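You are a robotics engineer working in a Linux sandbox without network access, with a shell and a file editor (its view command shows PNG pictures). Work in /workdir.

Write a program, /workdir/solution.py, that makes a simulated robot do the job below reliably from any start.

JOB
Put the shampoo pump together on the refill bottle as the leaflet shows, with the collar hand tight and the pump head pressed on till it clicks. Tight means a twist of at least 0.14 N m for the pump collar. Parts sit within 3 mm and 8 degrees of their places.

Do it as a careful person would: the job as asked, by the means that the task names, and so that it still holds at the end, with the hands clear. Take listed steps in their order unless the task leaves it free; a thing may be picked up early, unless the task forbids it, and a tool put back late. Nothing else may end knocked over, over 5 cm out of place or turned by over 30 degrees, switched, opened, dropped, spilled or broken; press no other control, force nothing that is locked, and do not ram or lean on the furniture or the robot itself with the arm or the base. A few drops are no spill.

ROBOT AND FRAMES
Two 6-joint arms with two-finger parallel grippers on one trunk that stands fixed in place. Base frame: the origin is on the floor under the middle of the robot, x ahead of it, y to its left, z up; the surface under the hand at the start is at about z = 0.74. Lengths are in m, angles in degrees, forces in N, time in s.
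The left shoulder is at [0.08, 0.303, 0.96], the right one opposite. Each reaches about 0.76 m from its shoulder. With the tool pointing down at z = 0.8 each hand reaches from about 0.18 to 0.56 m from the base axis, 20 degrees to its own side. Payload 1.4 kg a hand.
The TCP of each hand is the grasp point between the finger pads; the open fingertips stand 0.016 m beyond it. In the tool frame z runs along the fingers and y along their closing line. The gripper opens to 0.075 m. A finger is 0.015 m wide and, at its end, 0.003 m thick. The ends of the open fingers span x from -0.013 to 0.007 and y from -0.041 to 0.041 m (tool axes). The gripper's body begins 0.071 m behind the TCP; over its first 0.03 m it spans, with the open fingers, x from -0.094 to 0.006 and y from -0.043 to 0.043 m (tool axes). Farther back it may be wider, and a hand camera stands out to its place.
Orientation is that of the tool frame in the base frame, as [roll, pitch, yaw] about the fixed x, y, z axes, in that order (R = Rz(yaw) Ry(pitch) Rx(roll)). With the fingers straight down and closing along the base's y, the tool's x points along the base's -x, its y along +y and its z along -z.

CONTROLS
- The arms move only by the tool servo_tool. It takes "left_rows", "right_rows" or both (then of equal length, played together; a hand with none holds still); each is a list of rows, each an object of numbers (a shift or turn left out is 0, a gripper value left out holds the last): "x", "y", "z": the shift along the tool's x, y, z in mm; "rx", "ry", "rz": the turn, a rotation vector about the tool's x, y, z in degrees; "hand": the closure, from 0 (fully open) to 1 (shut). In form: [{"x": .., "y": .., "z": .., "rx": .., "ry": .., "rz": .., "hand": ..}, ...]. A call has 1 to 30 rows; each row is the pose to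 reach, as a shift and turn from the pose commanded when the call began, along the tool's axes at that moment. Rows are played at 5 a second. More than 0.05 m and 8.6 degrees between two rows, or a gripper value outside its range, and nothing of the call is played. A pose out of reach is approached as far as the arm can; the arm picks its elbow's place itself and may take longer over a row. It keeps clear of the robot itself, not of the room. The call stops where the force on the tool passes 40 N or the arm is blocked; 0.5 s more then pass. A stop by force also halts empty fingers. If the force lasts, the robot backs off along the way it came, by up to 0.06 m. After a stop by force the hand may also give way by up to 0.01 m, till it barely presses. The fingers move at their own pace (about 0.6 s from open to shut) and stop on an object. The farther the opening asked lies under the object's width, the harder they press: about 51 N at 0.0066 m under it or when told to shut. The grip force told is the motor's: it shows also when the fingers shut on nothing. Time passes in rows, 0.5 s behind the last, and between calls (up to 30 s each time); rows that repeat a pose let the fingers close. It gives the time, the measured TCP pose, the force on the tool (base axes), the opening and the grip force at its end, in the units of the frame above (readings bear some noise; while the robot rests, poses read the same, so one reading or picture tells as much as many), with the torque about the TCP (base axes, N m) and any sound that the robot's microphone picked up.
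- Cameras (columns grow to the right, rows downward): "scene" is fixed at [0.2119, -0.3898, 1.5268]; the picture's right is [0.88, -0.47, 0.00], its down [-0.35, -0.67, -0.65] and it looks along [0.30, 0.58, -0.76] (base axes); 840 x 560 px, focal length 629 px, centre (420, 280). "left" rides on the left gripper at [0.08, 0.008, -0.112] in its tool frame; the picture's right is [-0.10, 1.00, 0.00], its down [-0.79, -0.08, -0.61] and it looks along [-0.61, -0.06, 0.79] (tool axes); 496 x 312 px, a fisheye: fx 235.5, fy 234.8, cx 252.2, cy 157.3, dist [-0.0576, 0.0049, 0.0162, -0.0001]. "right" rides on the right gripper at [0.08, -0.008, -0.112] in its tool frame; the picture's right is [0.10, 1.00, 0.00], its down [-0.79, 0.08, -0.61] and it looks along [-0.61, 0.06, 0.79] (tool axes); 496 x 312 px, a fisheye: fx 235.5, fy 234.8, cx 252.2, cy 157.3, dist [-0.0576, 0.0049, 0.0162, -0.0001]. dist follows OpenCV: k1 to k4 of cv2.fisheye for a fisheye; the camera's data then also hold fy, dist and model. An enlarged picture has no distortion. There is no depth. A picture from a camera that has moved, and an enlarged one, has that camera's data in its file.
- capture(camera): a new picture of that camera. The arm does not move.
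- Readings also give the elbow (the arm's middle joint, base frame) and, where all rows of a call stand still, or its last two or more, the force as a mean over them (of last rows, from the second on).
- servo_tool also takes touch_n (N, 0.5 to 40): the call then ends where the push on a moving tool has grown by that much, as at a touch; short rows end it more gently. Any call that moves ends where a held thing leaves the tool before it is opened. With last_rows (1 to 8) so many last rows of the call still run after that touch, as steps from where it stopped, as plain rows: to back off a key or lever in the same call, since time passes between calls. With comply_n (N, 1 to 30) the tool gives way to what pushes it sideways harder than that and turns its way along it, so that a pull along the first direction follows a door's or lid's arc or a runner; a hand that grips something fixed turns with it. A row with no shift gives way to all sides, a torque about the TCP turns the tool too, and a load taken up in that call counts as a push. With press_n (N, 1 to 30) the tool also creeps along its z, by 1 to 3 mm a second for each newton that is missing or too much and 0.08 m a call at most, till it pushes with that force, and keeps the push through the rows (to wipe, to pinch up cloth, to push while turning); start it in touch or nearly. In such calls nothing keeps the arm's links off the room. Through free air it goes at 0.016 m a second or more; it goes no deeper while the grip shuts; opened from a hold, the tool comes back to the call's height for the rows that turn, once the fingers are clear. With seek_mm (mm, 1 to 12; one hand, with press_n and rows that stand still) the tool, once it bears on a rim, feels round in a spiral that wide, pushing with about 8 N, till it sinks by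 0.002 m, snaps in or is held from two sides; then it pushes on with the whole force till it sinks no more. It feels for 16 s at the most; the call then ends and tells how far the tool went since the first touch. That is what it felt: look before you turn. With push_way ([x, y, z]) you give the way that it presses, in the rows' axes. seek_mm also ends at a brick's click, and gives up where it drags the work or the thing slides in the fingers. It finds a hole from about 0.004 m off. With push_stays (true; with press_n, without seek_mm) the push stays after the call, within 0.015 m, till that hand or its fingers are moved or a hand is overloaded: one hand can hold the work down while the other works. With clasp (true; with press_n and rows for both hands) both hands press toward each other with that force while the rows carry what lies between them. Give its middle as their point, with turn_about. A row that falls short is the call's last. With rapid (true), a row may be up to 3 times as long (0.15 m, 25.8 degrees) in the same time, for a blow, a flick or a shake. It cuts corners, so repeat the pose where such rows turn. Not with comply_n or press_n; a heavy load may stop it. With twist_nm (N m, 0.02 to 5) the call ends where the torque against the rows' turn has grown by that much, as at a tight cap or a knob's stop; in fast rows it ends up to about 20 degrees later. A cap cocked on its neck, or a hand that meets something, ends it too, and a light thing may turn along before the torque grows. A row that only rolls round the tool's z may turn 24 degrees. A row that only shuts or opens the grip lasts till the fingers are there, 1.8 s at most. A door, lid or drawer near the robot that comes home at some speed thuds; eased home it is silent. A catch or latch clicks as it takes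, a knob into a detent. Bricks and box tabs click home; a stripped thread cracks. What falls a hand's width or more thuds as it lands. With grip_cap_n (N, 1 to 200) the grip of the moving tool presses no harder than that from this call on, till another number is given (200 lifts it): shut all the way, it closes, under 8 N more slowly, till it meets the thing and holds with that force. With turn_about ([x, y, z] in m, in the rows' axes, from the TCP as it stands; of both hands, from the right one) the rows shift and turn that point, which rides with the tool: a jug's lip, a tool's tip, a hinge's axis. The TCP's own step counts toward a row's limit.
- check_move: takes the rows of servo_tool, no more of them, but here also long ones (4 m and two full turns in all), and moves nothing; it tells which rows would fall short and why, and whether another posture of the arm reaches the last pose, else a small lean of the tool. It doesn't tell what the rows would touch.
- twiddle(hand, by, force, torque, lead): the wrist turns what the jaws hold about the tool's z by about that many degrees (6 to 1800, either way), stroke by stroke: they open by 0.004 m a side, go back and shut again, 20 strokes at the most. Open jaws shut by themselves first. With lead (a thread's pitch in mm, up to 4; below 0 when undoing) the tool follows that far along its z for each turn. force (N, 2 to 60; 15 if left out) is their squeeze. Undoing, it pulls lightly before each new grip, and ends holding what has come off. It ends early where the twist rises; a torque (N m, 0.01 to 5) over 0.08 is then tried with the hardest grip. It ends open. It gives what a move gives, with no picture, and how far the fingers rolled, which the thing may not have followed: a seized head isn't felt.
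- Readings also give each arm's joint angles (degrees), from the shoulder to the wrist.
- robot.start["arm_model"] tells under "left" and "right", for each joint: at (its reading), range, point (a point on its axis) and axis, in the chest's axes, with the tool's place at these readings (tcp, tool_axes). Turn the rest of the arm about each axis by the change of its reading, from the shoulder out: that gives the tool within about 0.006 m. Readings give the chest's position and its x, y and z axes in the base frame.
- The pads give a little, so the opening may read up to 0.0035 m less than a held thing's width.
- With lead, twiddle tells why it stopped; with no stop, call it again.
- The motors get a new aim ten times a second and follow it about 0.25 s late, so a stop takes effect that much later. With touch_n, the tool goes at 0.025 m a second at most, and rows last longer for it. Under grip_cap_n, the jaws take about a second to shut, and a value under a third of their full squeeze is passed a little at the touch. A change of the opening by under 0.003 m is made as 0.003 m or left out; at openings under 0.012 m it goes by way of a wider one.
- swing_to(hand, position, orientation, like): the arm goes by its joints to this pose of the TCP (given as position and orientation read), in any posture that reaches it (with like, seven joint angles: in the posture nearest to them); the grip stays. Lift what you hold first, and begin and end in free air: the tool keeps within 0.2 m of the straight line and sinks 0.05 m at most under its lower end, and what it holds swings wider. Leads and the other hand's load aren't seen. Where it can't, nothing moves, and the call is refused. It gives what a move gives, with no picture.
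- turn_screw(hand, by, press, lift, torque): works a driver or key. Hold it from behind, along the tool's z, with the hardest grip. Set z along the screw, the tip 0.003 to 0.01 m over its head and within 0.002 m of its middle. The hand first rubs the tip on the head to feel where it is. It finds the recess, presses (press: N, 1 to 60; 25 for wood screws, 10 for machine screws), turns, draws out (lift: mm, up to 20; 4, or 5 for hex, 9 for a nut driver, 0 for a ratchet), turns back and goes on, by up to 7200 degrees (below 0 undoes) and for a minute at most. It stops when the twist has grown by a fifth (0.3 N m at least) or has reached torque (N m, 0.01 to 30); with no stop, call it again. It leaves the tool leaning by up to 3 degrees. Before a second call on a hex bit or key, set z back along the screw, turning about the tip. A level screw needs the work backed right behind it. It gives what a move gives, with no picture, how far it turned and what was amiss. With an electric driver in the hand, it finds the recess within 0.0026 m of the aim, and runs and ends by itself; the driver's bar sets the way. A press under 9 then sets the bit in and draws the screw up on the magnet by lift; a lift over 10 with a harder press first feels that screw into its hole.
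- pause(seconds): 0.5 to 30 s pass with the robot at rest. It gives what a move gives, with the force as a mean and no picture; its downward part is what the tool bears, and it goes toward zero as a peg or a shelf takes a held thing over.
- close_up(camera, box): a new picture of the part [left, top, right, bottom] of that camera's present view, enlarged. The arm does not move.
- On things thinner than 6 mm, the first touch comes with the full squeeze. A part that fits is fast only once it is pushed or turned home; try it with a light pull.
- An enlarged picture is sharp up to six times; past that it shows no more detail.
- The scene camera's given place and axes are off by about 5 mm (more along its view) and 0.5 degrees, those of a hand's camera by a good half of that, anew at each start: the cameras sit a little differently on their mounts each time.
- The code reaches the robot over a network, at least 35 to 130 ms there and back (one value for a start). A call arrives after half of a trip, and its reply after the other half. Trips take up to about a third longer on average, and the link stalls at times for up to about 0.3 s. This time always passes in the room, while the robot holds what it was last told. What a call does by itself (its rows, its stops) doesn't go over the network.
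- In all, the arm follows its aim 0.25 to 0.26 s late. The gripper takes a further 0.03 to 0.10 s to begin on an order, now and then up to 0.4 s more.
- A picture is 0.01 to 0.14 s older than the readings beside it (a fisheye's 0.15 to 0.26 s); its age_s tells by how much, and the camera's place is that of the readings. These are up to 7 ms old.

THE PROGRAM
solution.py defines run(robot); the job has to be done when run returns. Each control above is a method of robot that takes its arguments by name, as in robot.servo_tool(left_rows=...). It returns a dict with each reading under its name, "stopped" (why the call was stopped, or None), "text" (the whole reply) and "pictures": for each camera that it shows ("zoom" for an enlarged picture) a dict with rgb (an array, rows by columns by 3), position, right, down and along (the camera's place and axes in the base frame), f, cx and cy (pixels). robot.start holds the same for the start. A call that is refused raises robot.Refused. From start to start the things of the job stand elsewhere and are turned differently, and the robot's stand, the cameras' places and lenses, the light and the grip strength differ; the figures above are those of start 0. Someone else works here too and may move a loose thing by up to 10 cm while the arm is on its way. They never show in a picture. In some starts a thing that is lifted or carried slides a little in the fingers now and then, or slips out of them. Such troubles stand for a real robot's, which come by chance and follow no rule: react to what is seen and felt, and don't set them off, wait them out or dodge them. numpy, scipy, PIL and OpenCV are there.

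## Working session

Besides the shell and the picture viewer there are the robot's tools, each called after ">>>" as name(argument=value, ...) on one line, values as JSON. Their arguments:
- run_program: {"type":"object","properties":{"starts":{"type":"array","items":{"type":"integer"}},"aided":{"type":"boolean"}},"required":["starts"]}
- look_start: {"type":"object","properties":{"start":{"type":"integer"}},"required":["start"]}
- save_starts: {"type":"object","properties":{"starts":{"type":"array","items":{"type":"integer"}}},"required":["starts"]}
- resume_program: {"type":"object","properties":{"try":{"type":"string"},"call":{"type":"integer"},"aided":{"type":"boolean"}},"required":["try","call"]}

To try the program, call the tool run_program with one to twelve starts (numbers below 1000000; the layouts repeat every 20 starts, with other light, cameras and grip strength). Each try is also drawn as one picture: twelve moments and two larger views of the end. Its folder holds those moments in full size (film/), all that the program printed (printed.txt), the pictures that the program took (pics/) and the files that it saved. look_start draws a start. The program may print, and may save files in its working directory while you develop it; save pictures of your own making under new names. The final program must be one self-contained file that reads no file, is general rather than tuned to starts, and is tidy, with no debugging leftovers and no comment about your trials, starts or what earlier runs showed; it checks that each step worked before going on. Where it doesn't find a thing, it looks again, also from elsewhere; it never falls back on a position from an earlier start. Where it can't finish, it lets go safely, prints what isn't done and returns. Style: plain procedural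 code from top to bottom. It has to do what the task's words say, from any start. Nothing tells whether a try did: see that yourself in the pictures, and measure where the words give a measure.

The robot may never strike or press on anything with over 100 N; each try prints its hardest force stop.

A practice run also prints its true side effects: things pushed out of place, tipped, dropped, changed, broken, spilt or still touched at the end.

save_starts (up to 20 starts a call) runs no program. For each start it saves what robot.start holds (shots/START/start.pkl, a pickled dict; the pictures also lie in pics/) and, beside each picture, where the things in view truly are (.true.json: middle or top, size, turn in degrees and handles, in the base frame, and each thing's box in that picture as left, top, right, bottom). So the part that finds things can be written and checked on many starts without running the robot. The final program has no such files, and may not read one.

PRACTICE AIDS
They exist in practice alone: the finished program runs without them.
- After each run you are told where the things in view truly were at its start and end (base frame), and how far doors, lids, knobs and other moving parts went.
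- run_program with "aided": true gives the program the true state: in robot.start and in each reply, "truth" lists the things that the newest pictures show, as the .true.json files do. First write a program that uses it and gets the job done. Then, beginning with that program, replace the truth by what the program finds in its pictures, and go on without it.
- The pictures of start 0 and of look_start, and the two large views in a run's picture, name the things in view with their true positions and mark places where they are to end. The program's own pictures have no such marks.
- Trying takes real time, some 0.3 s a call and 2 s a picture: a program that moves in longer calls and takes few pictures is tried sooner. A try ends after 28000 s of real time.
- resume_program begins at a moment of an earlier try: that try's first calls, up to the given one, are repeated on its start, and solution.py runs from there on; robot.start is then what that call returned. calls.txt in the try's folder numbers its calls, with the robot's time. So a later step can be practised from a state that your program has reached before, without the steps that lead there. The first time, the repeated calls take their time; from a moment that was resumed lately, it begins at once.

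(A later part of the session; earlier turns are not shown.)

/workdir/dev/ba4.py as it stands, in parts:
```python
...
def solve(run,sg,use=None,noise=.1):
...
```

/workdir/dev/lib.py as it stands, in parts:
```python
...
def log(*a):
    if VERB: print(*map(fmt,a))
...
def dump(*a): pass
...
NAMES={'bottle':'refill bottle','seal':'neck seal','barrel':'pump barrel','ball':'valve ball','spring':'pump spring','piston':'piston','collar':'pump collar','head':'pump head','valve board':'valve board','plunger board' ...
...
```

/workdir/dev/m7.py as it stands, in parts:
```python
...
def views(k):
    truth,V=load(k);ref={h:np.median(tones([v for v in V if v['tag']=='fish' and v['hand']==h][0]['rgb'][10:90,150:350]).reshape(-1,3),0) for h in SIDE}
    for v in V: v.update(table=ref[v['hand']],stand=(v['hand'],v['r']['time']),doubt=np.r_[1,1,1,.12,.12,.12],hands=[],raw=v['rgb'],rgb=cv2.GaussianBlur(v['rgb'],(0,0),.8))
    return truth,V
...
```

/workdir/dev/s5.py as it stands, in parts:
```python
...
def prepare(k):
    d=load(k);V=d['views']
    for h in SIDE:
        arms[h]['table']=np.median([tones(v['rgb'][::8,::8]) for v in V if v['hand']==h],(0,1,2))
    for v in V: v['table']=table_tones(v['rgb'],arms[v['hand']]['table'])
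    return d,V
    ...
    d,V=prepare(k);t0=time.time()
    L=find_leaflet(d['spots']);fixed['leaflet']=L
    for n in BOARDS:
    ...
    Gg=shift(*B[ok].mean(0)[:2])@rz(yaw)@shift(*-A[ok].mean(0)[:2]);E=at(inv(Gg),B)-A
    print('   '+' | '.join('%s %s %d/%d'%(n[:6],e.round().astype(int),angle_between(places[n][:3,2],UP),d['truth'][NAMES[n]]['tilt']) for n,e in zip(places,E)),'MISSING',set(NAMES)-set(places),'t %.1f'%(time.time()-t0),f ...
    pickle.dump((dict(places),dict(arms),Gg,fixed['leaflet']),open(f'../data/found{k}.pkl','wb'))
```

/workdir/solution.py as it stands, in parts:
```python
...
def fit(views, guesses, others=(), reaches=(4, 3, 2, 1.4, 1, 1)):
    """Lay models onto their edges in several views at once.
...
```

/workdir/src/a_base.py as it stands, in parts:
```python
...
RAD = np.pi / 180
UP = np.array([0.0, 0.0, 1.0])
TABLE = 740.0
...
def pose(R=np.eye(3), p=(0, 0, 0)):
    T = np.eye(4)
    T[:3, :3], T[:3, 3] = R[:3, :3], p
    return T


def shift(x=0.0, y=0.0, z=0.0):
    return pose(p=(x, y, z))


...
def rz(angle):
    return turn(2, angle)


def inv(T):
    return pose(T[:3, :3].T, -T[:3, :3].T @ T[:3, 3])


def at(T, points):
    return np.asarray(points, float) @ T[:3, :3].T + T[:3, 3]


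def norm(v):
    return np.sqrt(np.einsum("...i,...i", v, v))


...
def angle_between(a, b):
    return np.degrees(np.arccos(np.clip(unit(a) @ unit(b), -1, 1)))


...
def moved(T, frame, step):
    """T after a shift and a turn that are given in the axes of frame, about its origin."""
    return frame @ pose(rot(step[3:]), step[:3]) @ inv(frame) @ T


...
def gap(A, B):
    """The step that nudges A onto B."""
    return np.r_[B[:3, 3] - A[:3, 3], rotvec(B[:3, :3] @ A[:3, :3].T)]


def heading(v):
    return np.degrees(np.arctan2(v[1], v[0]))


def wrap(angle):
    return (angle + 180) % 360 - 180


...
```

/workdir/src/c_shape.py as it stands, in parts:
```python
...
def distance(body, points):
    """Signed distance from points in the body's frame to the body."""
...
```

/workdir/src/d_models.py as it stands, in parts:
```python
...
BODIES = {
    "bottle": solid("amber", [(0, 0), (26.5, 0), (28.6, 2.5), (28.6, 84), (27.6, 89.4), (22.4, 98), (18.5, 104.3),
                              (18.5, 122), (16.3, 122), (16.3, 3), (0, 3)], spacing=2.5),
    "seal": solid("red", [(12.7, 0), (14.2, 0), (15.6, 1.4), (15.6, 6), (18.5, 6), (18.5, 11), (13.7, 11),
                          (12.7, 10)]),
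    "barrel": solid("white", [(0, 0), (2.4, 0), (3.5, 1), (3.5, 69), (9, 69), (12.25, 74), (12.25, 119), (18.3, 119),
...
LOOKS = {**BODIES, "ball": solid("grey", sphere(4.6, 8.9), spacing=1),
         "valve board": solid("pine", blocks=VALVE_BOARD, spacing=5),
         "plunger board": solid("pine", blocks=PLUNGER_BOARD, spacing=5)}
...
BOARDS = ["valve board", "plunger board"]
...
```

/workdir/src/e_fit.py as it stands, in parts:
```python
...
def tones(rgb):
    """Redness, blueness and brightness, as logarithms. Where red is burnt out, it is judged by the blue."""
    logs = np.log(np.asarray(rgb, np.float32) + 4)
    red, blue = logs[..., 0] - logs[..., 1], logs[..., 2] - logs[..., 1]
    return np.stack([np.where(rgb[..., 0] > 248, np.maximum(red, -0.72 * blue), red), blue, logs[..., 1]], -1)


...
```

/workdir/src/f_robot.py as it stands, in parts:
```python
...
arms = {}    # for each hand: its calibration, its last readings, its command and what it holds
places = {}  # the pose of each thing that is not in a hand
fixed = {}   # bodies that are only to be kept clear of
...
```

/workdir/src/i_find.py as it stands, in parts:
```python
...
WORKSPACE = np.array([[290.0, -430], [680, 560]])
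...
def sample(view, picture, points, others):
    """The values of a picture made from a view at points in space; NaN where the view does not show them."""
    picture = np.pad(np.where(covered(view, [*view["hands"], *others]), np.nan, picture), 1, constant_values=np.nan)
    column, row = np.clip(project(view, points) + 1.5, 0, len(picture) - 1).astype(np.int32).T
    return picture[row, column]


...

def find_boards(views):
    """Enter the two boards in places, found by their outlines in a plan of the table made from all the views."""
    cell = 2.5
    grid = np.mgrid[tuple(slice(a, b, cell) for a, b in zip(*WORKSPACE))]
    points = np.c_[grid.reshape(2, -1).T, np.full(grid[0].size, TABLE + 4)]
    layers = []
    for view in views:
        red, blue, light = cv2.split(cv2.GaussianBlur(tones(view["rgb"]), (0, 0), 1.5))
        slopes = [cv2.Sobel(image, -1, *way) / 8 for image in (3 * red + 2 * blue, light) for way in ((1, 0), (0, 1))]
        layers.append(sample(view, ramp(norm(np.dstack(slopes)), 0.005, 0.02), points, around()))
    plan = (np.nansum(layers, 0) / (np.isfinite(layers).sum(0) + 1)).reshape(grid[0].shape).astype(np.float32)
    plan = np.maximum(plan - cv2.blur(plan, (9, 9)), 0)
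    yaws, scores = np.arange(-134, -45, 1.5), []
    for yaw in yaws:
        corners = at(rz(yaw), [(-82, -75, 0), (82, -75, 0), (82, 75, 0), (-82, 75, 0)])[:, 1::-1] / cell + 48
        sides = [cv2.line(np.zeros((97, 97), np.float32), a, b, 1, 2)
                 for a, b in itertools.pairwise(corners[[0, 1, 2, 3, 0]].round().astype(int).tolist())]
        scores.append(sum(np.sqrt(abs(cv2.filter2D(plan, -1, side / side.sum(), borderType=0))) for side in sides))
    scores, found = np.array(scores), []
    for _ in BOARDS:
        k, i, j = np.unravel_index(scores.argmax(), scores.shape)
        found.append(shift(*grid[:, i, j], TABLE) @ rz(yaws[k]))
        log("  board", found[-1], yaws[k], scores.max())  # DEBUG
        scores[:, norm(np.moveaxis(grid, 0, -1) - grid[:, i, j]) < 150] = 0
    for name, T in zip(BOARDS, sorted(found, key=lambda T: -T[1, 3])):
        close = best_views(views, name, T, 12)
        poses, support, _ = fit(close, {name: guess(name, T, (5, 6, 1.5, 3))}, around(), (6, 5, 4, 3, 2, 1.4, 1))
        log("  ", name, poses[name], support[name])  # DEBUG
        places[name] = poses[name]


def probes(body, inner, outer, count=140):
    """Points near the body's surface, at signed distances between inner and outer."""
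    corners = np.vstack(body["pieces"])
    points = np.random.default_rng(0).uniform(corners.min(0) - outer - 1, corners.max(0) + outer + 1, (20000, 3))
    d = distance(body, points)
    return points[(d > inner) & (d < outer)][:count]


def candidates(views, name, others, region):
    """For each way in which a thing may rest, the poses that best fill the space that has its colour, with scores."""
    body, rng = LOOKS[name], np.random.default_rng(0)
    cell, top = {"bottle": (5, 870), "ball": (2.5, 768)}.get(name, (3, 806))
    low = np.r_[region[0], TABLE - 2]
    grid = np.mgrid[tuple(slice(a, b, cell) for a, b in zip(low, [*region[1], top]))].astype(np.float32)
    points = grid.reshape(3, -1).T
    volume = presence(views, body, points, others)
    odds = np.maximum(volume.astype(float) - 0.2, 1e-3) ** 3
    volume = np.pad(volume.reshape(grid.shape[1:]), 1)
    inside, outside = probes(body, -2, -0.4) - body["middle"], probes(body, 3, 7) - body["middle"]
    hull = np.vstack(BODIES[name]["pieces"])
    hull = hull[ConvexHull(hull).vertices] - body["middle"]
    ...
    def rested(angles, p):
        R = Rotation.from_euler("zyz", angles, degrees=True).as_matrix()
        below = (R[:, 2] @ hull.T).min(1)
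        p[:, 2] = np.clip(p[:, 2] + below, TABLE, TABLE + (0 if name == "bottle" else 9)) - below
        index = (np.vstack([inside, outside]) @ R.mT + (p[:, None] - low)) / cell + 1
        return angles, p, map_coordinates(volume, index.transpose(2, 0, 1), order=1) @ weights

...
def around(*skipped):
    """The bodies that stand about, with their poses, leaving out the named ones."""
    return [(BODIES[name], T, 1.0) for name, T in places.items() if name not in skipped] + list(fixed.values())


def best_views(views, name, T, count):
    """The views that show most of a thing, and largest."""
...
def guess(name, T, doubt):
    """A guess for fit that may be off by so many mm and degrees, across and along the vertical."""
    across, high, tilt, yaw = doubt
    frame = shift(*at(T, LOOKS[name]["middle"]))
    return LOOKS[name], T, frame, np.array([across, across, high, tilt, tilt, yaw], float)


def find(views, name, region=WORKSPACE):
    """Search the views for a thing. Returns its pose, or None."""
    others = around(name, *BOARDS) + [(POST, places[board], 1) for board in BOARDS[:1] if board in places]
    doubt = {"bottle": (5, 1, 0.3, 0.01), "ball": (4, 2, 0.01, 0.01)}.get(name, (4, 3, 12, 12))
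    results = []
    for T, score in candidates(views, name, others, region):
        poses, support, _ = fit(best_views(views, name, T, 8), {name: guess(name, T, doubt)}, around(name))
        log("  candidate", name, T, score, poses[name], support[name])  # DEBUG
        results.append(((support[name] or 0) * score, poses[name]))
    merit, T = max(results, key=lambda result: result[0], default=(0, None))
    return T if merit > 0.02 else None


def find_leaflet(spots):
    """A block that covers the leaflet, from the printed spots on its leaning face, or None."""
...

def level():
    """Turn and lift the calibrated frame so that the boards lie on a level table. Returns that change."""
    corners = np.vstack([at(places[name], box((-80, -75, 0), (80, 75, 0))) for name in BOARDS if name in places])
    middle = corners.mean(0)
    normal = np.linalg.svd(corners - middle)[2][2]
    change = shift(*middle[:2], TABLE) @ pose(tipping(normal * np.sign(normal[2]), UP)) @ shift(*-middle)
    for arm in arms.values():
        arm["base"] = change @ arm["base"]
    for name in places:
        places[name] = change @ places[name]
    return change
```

View /workdir/pics/v.png

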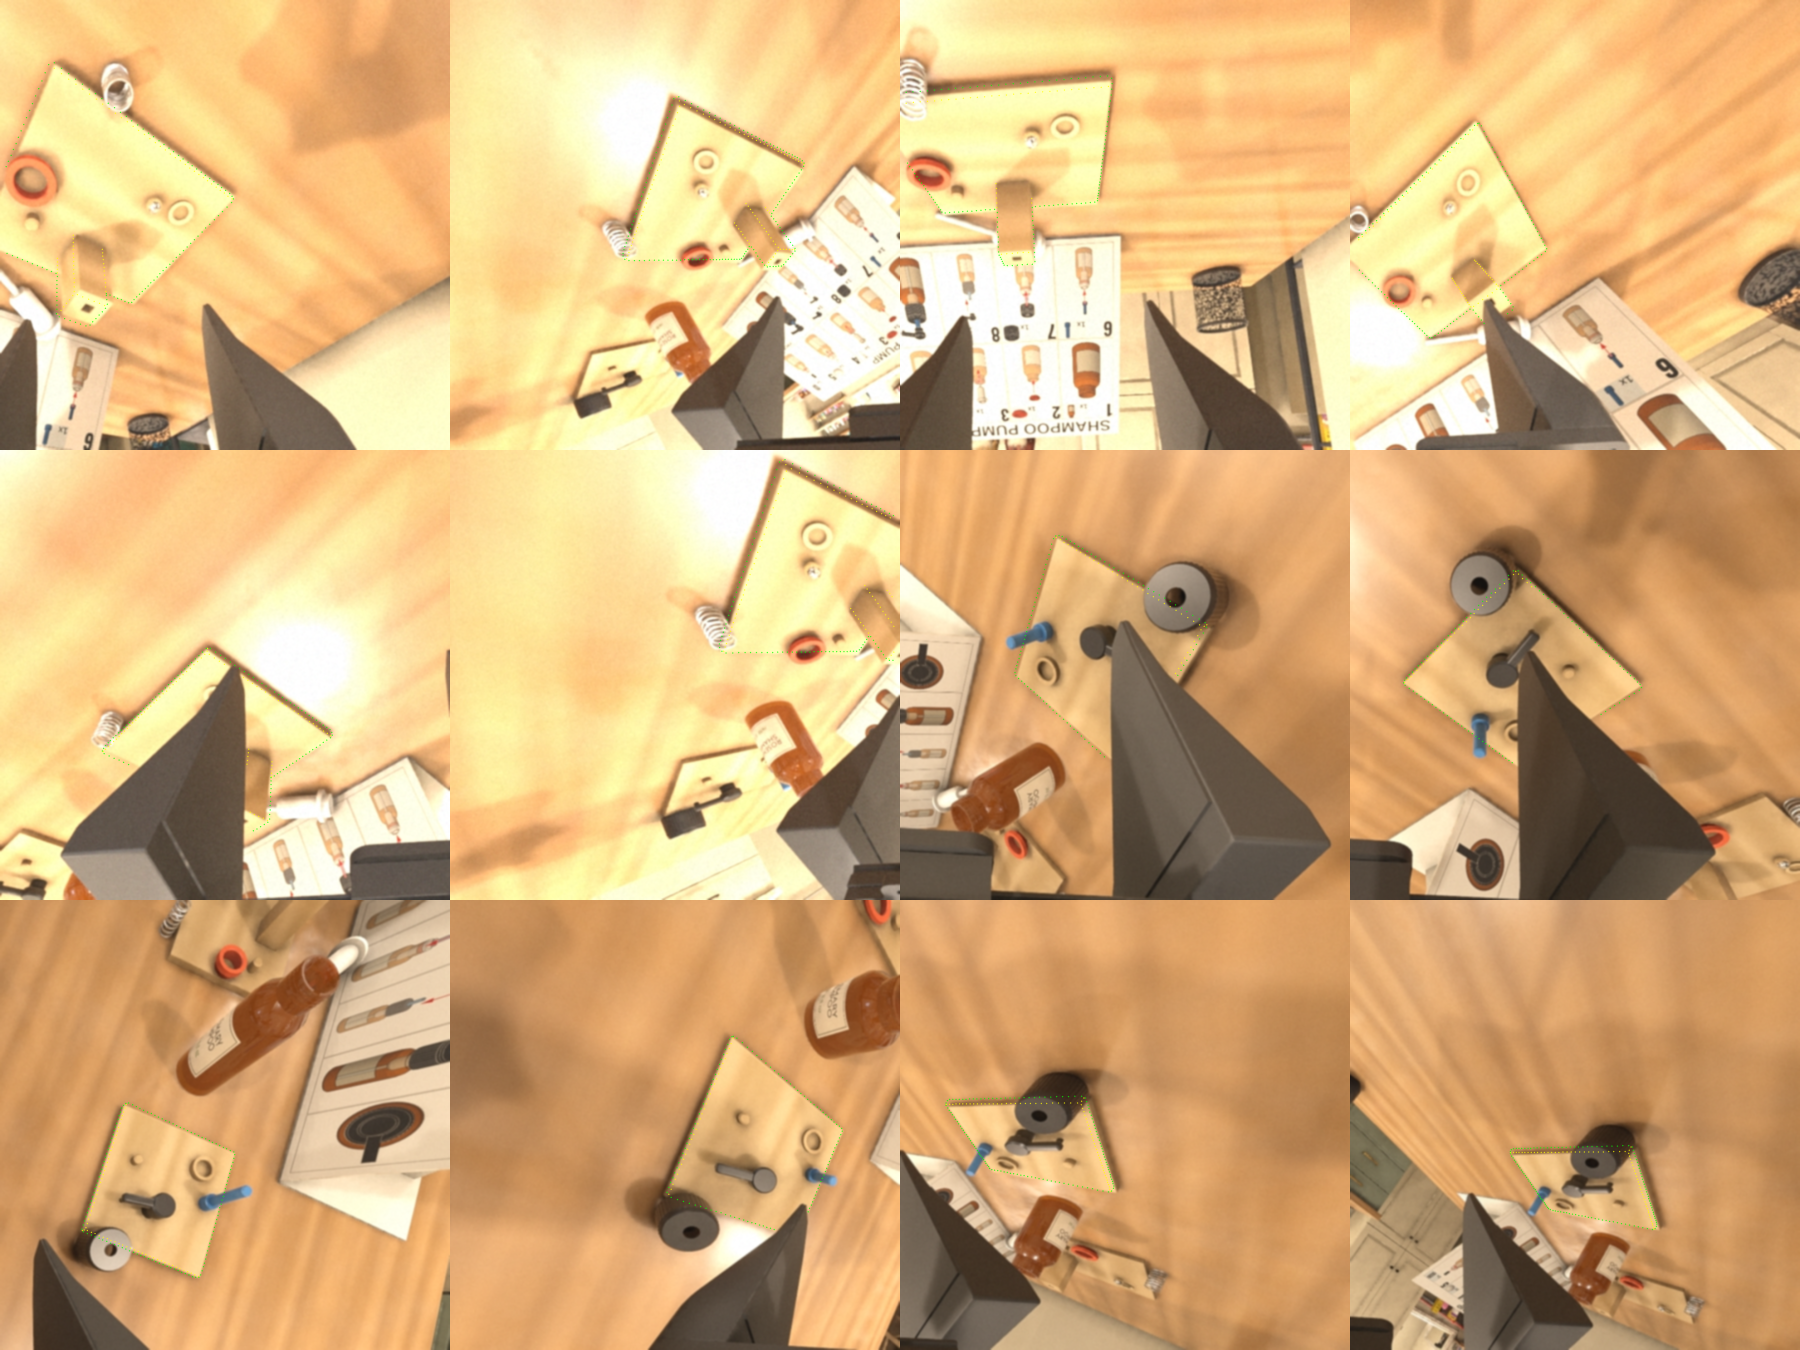

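```bash
cd /workdir/dev; cat > s8.py <<'E'
from lib import *
from s5 import prepare
for k in [int(a) for a in sys.argv[1:] if a!='-v']:
    d,V=prepare(k);t0=time.time();L=fixed['leaflet']=find_leaflet(d['spots'])
    t=d['truth'];A=[];B=[];N=[]
    for n in ['bottle','piston','seal','collar','barrel','spring','head']:
        c=np.array(t[NAMES[n]]['centre'])*1e3;r=60 if n!='barrel' else 110
        T=find(V,n,np.array([c[:2]-r,c[:2]+r]))
        if T is not None:
            places[n]=T;b=at(T,BODIES[n]['middle'])
            if norm(b-c)<25 and n!='bottle': A.append(c);B.append(b);N.append(n)
    A=np.array(A);B=np.array(B)
    R=Rotation.align_vectors(B-B.mean(0),A-A.mean(0))[0].as_matrix();G=pose(R,B.mean(0)-R@A.mean(0));E=at(inv(G),B)-A
    print(k,'gauge',gap(shift(510,50,750),G@shift(510,50,750)),'lean %.2f'%(np.degrees(np.arcsin(-L[1][2,0]))),'true-frame lean %.2f'%np.degrees(np.arcsin(-(inv(G)@L[1])[2,0])),' '.join('%s%s'%(n[:3],e.round().astype(int)) for n,e in zip(N,E)),flush=True)
    pickle.dump((dict(places),G),open(f'../data/raw{k}.pkl','wb'))
E
export OMP_NUM_THREADS=1; python3 s8.py $(seq 0 9) > /tmp/a.txt & python3 s8.py $(seq 10 19) > /tmp/b.txt; wait; cat /tmp/a.txt /tmp/b.txt
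```

```text
0 gauge [ 1.36 15.68 -1.55  0.47  0.92  1.83] lean 30.48 true-frame lean 29.52 pis[ 0 -1  0] sea[0 0 1] col[0 0 0] bar[0 0 0] spr[0 1 0] hea[0 0 0]
1 gauge [ 2.88 -8.16 -3.94  0.1   0.11 -0.68] lean 30.60 true-frame lean 30.48 pis[-1  1  1] sea[-1  0  0] col[0 0 0] bar[ 1 -1  0] spr[ 0 -1  0] hea[ 1  1 -1]
2 gauge [ 2.68 -7.61 -3.14  0.13  0.51 -1.21] lean 30.54 true-frame lean 30.05 pis[0 0 0] sea[0 0 1] col[-1 -1  0] bar[0 0 0] spr[1 0 0] hea[1 0 1]
3 gauge [ 8.25 -5.75 -4.67  0.3   0.55 -0.78] lean 30.67 true-frame lean 30.15 pis[-1  0  1] sea[0 1 0] col[-1  0 -1] bar[ 0  0 -1] spr[-1  0  0] hea[2 0 0]
4 gauge [-6.48  0.47 -0.19  0.1   0.1   0.33] lean 30.49 true-frame lean 30.39 pis[0 1 0] sea[-1  3 -1] col[1 3 0] bar[ -6 -10   1] spr[3 1 0] hea[2 3 0]
5 gauge [-3.49  5.69 -4.04  0.27  0.86  0.44] lean 30.77 true-frame lean 29.90 pis[ 0  0 -1] sea[0 0 0] col[1 0 0] bar[-1 -1  0] spr[0 0 0] hea[-1  0  1]
6 gauge [-6.28 -5.7  -2.71  0.18  0.56 -1.09] lean 30.71 true-frame lean 30.14 pis[-1  0  1] sea[-1  0  1] col[1 0 0] bar[-1  0  1] spr[ 1 -1 -1] hea[ 1  1 -1]
7 gauge [ 1.25  4.18 -2.9   0.32  0.49  0.24] lean 30.44 true-frame lean 30.00 pis[1 0 0] sea[0 0 0] col[ 0  0 -1] bar[ 0  0 -1] hea[-1  0  1]
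8 gauge [-5.2   2.09  0.22  0.23  0.39  0.26] lean 30.38 true-frame lean 29.96 pis[0 0 0] sea[ 0 -1  0] col[0 0 0] bar[0 0 0] spr[1 1 0] hea[0 1 0]
9 gauge [-14.32  -3.51  -1.05   0.03   0.93  -0.54] lean 30.65 true-frame lean 29.74 pis[0 0 0] sea[-1  0  1] col[0 1 0] bar[ 0 -1  0] spr[ 1  0 -1] hea[ 0  0 -1]
10 gauge [ -7.82 -11.59  -2.75   0.23   0.87  -1.49] lean 30.72 true-frame lean 29.83 pis[0 0 1] sea[0 0 0] col[-1  0 -1] bar[0 0 0] spr[ 0  0 -1] hea[0 1 0]
11 gauge [-4.34  4.54 -0.42  0.23  0.82  0.65] lean 30.36 true-frame lean 29.54 pis[-1  0  1] sea[0 0 1] col[-1 -1  0] bar[0 0 0] spr[ 0  0 -1] hea[ 1  1 -1]
12 gauge [  1.65 -10.03  -0.14   0.03   0.55  -1.64] lean 30.35 true-frame lean 29.80 pis[-1  0  0] sea[-1 -1  1] col[1 1 0] bar[0 0 0] spr[ 1 -1  0] hea[0 0 0]
13 gauge [-11.98  -3.86  -5.33   0.32  -0.61  -0.54] lean 31.03 true-frame lean 31.68 pis[2 1 2] sea[-1  0  2] col[-4 -1  0] bar[ 1 -1 -2] spr[ 1  0 -1] hea[1 1 0]
14 gauge [-7.36 -8.91 -0.61  0.11  0.15 -0.95] lean 30.48 true-frame lean 30.33 pis[-1  0  1] sea[0 0 1] col[0 1 1] bar[ 0 -1  0] spr[ 0 -1  0] hea[ 2  0 -1]
15 gauge [-13.32  -1.5   -1.03   0.26   0.3   -0.09] lean 30.57 true-frame lean 30.32 pis[0 0 0] sea[-1  0  1] col[ 0  0 -1] bar[0 0 0] spr[0 0 0] hea[ 0 -1  0]
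16 gauge [-16.63  -2.26   3.14   0.02   0.33  -0.58] lean 30.21 true-frame lean 29.88 pis[1 1 0] sea[ 1 -1 -1] col[-1  2  0] bar[ 0 -1  0] spr[ 0 -1  1] hea[0 1 0]
17 gauge [-10.32   5.37  -1.31   0.1    1.13   0.5 ] lean 30.83 true-frame lean 29.70 pis[0 0 0] sea[-1  0  1] col[ 0  1 -1] bar[1 1 0] spr[ 0 -1 -1] hea[1 0 1]
18 gauge [-4.07  2.19 -1.08  0.14  0.52  0.12] lean 30.45 true-frame lean 29.96 pis[-1  0  1] sea[ 1 -1  0] col[0 0 0] bar[-1  0  0] spr[0 0 0] hea[ 1  1 -1]
19 gauge [-8.54  2.95 -4.17  0.08  1.25  0.4 ] lean 31.23 true-frame lean 29.99 pis[-1 -1  1] sea[0 0 0] col[ 0  1 -1] bar[0 0 0] spr[ 0  0 -1] hea[0 0 0]
```

```bash
cd /workdir; python3 - <<'E'
s=open('/workdir/src/i_find.py').read()
a=s.index('def find_boards(');b=s.index('def probes(')
s=s[:a]+'''def find_boards(views):
    """Enter the two boards in places: pale rectangles in a plan of the table that is made from all the views."""
    cell = 2.5
    grid = np.mgrid[tuple(slice(a, b, cell) for a, b in zip(*WORKSPACE))]
    points = np.c_[grid.reshape(2, -1).T, np.full(grid[0].size, TABLE + 5)]
    layers = [sample(view, (tones(cv2.blur(view["rgb"], (3, 3))) - view["table"]) @ [-5, -3.2, 1], points, around())
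              for view in views]
    plan = np.nanmedian([*layers, np.zeros(len(points))], 0).reshape(grid[0].shape).clip(-0.3, 0.5)
    yaws, scores = np.arange(-134, -45, 1.5), []
    for yaw in yaws:
        score = 0
        for side, (length, away) in enumerate([(75, 82), (82, 75)] * 2):
            u, v, _ = at(rz(-yaw - 90 * side), np.mgrid[-48:49, -48:49, :1].reshape(3, -1).T * cell).T
            step = (abs(v) < length) * (away - u) * np.exp(-((away - u) / 6) ** 2)
            score += np.sqrt(cv2.filter2D(plan, -1, step.reshape(97, 97) / abs(step).sum()).clip(0))
        scores.append(score)
    scores, found = np.array(scores), []
    for _ in BOARDS:
        k, i, j = np.unravel_index(scores.argmax(), scores.shape)
        found.append(shift(*grid[:, i, j], TABLE) @ rz(yaws[k]))
        log("  board", found[-1], yaws[k], scores.max())  # DEBUG
        scores[:, norm(np.moveaxis(grid, 0, -1) - grid[:, i, j]) < 150] = 0
    log("  next", scores.max())  # DEBUG
    for name, T in zip(BOARDS, sorted(found, key=lambda T: -T[1, 3])):
        poses, _, _ = fit(best_views(views, name, T, 12), {name: guess(name, T, (4, 1, 0.01, 2))}, around())
        places[name] = poses[name]


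'''+s[b:]
a=s.index('def level(')
s=s[:a]+'''def headroom(name, T):
    """How far a thing at T is above what it would rest on."""
    points = at(T, BODIES[name]["edges"][:, 0])
    boards = [distance(LOOKS[board], at(inv(places[board]), points)).min() for board in BOARDS]
    return min(points[:, 2].min() - TABLE, *boards)


def level():
    """Tilt and lift the calibrated frame till the things rest on the table and the boards. Returns that change."""
    things, middle, x = [name for name in places if name not in BOARDS], shift(500, 50, TABLE), np.zeros(3)
    for board in BOARDS:
        places[board][2, 3] = TABLE
    levers = np.array([[1, places[name][1, 3] - 50, 500 - places[name][0, 3]] for name in things]) * [1, RAD, RAD]
    for width in (4, 2, 1, 1):
        change = moved(np.eye(4), middle, np.r_[0, 0, x, 0])
        error = np.array([headroom(name, change @ places[name]) for name in things])
        weighted = levers.T / (1 + (error / width) ** 2) ** 2
        x = np.linalg.solve(weighted @ levers + np.diag([0.02, 2, 2]), weighted @ (levers @ x - error))
    log("level", x, dict(zip(things, error)))  # DEBUG
    for arm in arms.values():
        arm["base"] = change @ arm["base"]
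    for name in things:
        places[name] = change @ places[name]
    return change
'''
s=s.replace('TABLE, TABLE + (0 if name == "bottle" else 9))','TABLE - 3, TABLE + (0 if name == "bottle" else 9))')
s=s.replace('"bottle": (5, 1, 0.3, 0.01), "ball": (4, 2, 0.01, 0.01)','"bottle": (5, 3, 0.3, 0.01), "ball": (4, 3, 0.01, 0.01)')
s=s.replace("low = np.r_[region[0], TABLE - 2]","low = np.r_[region[0], TABLE - 4]")
open('/workdir/src/i_find.py','w').write(s)
s=open('/workdir/dev/s5.py').read()
a=s.index("    L=find_leaflet");b=s.index("    A=np.array")
s=s[:a]+'''    fixed['leaflet']=find_leaflet(d['spots']);find_boards(V)
    for n in ['bottle','collar','piston','seal','barrel','head','spring','ball']:
        T=find(V,n)
        if T is not None: places[n]=T
    G=level();fixed['leaflet']=find_leaflet(at(G,d['spots']))
'''+s[b:]
s=s.replace("print('   '+' | '","print(k,gap(shift(510,50,740),G@shift(510,50,740))[2:5],' | '").replace("n[:6]","n[:3]").replace("'MISSING',set(NAMES)-set(places)","set(NAMES)-set(places) or ''")
s=s.replace("'%s %s %d/%d'%(n[:3],e.round().astype(int),angle_between(places[n][:3,2],UP),d['truth'][NAMES[n]]['tilt'])","'%s %d,%d,%d %d'%(n[:3],*e.round(),round(angle_between(places[n][:3,2],UP)-d['truth'][NAMES[n]]['tilt']))+(' y%d'%wrap(heading(places[n][:3,0])-yaw-d['truth'][NAMES[n]]['yaw']) if n in ('head',*BOARDS) else '')")
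open('/workdir/dev/s5.py','w').write(s)
E
cd dev; cat > all.sh <<'E'
export OMP_NUM_THREADS=1; python3 $1 $(seq 0 9) $2 > /tmp/a.txt 2>&1 & python3 $1 $(seq 10 19) $2 > /tmp/b.txt 2>&1; wait; cat /tmp/a.txt /tmp/b.txt > /tmp/all.txt
E
sh all.sh s5.py -v; grep -E "^[0-9]" /tmp/all.txt; grep -E "board|next" /tmp/all.txt | awk '{printf "%.2f ", $NF} NR%3==0{printf "| "}'
```

```text
0 [ 1.82 -0.4  -0.05] val 4,-1,0 0 y0 | plu 0,-1,0 0 y0 | bot -1,0,0 0 | col 0,0,0 0 | pis 0,-1,0 1 | sea -1,0,2 0 | bar -1,0,-1 0 | hea 0,-1,1 -2 y0 | spr -1,0,0 1 | bal -1,2,0 0  t 43.2
1 [ 3.74 -0.06 -0.03] val 1,-1,0 0 y0 | plu 1,1,0 0 y0 | bot 1,-1,-1 0 | col -2,0,-1 178 | pis -1,1,0 0 | sea -1,0,0 0 | bar 0,-1,0 0 | hea 1,2,-2 1 y0 | spr 0,-1,0 1 | bal 0,0,1 0  t 34.7
2 [3.21 0.06 0.12] val 3,0,0 0 y0 | plu 1,0,0 0 y0 | bot 0,-1,0 1 | col -1,0,-1 1 | pis 0,0,0 1 | sea -1,0,1 1 | bar -1,0,1 1 | hea 1,0,1 1 y0 | spr 0,0,0 0 | bal 105,-173,3 0  t 39.7
3 [ 4.69 -0.19 -0.38] val 1,0,0 0 y0 | plu 1,0,0 0 y0 | bot 0,0,0 0 | col -1,-1,-2 178 | pis -1,0,0 1 | sea 0,0,1 0 | bar 0,0,0 0 | hea 1,0,1 2 y0 | spr 0,0,-1 14 | bal -1,2,0 0  t 33.4
4 [ 1.15  0.04 -0.29] val 2,0,0 0 y0 | plu 2,1,0 0 y0 | bot 2,-1,-2 0 | col 0,1,0 0 | pis -2,-1,1 0 | sea -4,1,1 168 | bar -16,-17,3 4 | hea 0,1,1 3 y0 | spr 1,-2,1 2 | bal 164,-7,2 0  t 32.6
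5 [ 4.26 -0.25 -0.55] val 4,-1,0 0 y0 | plu 2,1,0 0 y0 | bot 0,0,-1 0 | col 0,0,0 0 | pis 0,0,0 0 | sea 0,0,1 0 | bar -1,0,0 0 | hea -2,0,1 3 y0 | spr 0,0,0 1 | bal -1,-1,1 1  t 28.9
6 [ 2.67 -0.14 -0.11] val 4,0,0 0 y0 | plu 2,1,0 0 y0 | bot 0,-1,-1 1 | col 0,0,0 -1 | pis -1,0,0 0 | sea -1,0,1 1 | bar -1,0,1 0 | hea 0,1,-2 1 y1 | spr -1,-1,-5 3 | bal -150,170,11 0  t 32.1
7 [ 3.03 -0.18 -0.51] val 3,0,0 0 y0 | plu 1,-1,0 0 y0 | bot 0,-1,0 0 | col -1,-1,-1 178 | pis 1,0,0 0 | sea 0,0,1 1 | bar 0,0,0 0 | hea -1,0,1 2 y0 | spr -3,2,5 -3 | bal 1,1,1 1  t 35.3
8 [ 0.56 -0.28 -0.46] val 2,-1,0 0 y0 | plu 1,2,0 0 y0 | bot -1,0,0 0 | col 0,0,1 0 | pis -1,0,1 0 | sea 0,-1,1 0 | bar 0,0,0 0 | hea 0,1,0 1 y0 | spr 1,1,0 2 | bal -1,-2,1 1  t 28.3
9 [ 1.72 -0.06 -0.26] val 3,0,0 0 y0 | plu 2,1,0 0 y0 | bot 0,0,-1 0 | col -1,1,0 0 | pis -1,0,1 0 | sea -1,0,1 0 | bar 0,-1,0 0 | hea 0,0,1 2 y0 | spr 0,-1,-3 1 | bal -1,0,0 0  t 27.3
10 [ 3.24 -0.13 -0.32] val 2,-1,0 0 y0 | plu 2,1,0 0 y0 | bot 0,0,0 0 | col -1,0,-1 146 | pis 0,0,0 1 | sea -1,0,1 0 | bar -1,0,1 0 | hea 0,1,2 2 y0 | spr -1,0,0 0 | bal 0,0,0 0  t 40.4
11 [ 0.53 -0.08 -0.18] val 3,-1,0 0 y0 | plu 1,1,0 0 y0 | bot 0,-1,0 0 | col -1,0,0 0 | pis -2,0,1 0 | sea -1,0,1 0 | bar -1,0,0 0 | hea 1,1,-3 -1 y0 | spr -1,0,0 2 {'ball'} t 31.9
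12 [ 0.84  0.05 -0.18] val 3,0,0 0 y0 | plu 2,2,0 0 y0 | bot 0,-1,-1 0 | col 0,1,0 0 | pis -1,0,0 0 | sea -2,-1,2 0 | bar -1,0,0 0 | hea -1,0,0 1 y0 | spr -1,-1,0 2 | bal 0,-1,0 0  t 33.7
13 [ 5.9  -0.03 -0.03] val 2,-2,0 0 y0 | plu 2,2,0 0 y0 | bot 0,0,-2 1 | col -5,-1,0 150 | pis 1,1,0 1 | sea -2,0,4 169 | bar 0,0,-1 -1 | hea 1,1,-1 1 y0 | spr 0,0,-2 2 {'ball'} t 32.3
14 [ 0.95  0.02 -0.32] val 2,-2,0 0 y0 | plu 3,2,0 0 y0 | bot -1,1,-1 0 | col -1,1,0 0 | pis -2,0,1 0 | sea -1,0,1 0 | bar -1,-1,0 0 | hea 1,0,-1 1 y-1 | spr -1,-1,0 2 {'ball'} t 31.4
15 [ 1.9  -0.4  -0.45] val 1,-1,0 0 y0 | plu 2,2,0 0 y0 | bot 1,0,-1 0 | col -1,-1,-2 178 | pis -1,0,2 0 | sea -1,0,1 0 | bar 0,0,0 0 | hea 0,-1,1 -4 y-1 | spr 0,0,0 1 | bal -1,0,1 1  t 29.7
16 [-2.22  0.03 -0.12] val 3,0,0 0 y0 | plu 2,2,0 0 y0 | bot 1,-1,-2 0 | col -2,2,0 151 | pis 0,1,1 0 | sea 0,-1,6 169 | bar -1,-1,1 0 | hea -1,0,1 3 y0 | spr -1,-1,2 1 | bal -1,-1,0 0  t 31.3
17 [ 1.65  0.03 -0.79] val 2,0,0 0 y0 | plu 2,1,0 0 y0 | bot 0,0,-1 0 | col -1,1,0 0 | pis -1,0,0 0 | sea -2,0,1 0 | bar 0,0,1 0 | hea 0,0,0 1 y0 | spr 0,-2,0 1 | bal -1,1,1 1  t 37.2
18 [ 0.84 -0.12 -0.24] val 2,-1,0 0 y0 | plu 0,1,0 0 y0 | bot 0,-1,-1 0 | col -1,0,0 0 | pis -1,0,0 0 | sea 0,-1,0 0 | bar -1,1,0 -1 | hea 1,1,-2 3 y0 | spr 0,0,0 3 | bal -1,0,1 0  t 29.9
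19 [ 4.55 -0.1  -0.41] val 3,-1,0 0 y0 | plu 1,0,0 0 y0 | bot 0,0,-1 1 | col 0,1,0 1 | pis -1,0,0 1 | sea -1,0,1 1 | bar 0,0,0 -1 | hea 0,0,2 3 y0 | spr -2,0,0 1 | bal -1,1,0 0  t 27.6
1.73 1.44 0.63 | 1.73 1.56 0.68 | 1.81 1.54 0.72 | 1.71 1.55 0.82 | 1.52 1.06 0.65 | 1.67 1.57 0.64 | 1.68 1.57 0.67 | 1.75 1.52 0.65 | 1.66 1.63 0.65 | 1.69 1.52 0.66 | 1.68 1.58 0.66 | 1.88 1.57 0.87 | 1.86 1.52 0.73 | 1.72 1.48 0.79 | 1.70 1.64 0.75 | 1.76 1.56 0.65 | 1.68 1.56 0.63 | 1.79 1.63 0.70 | 1.69 1.58 0.67 | 1.62 1.37 0.66 | 
```

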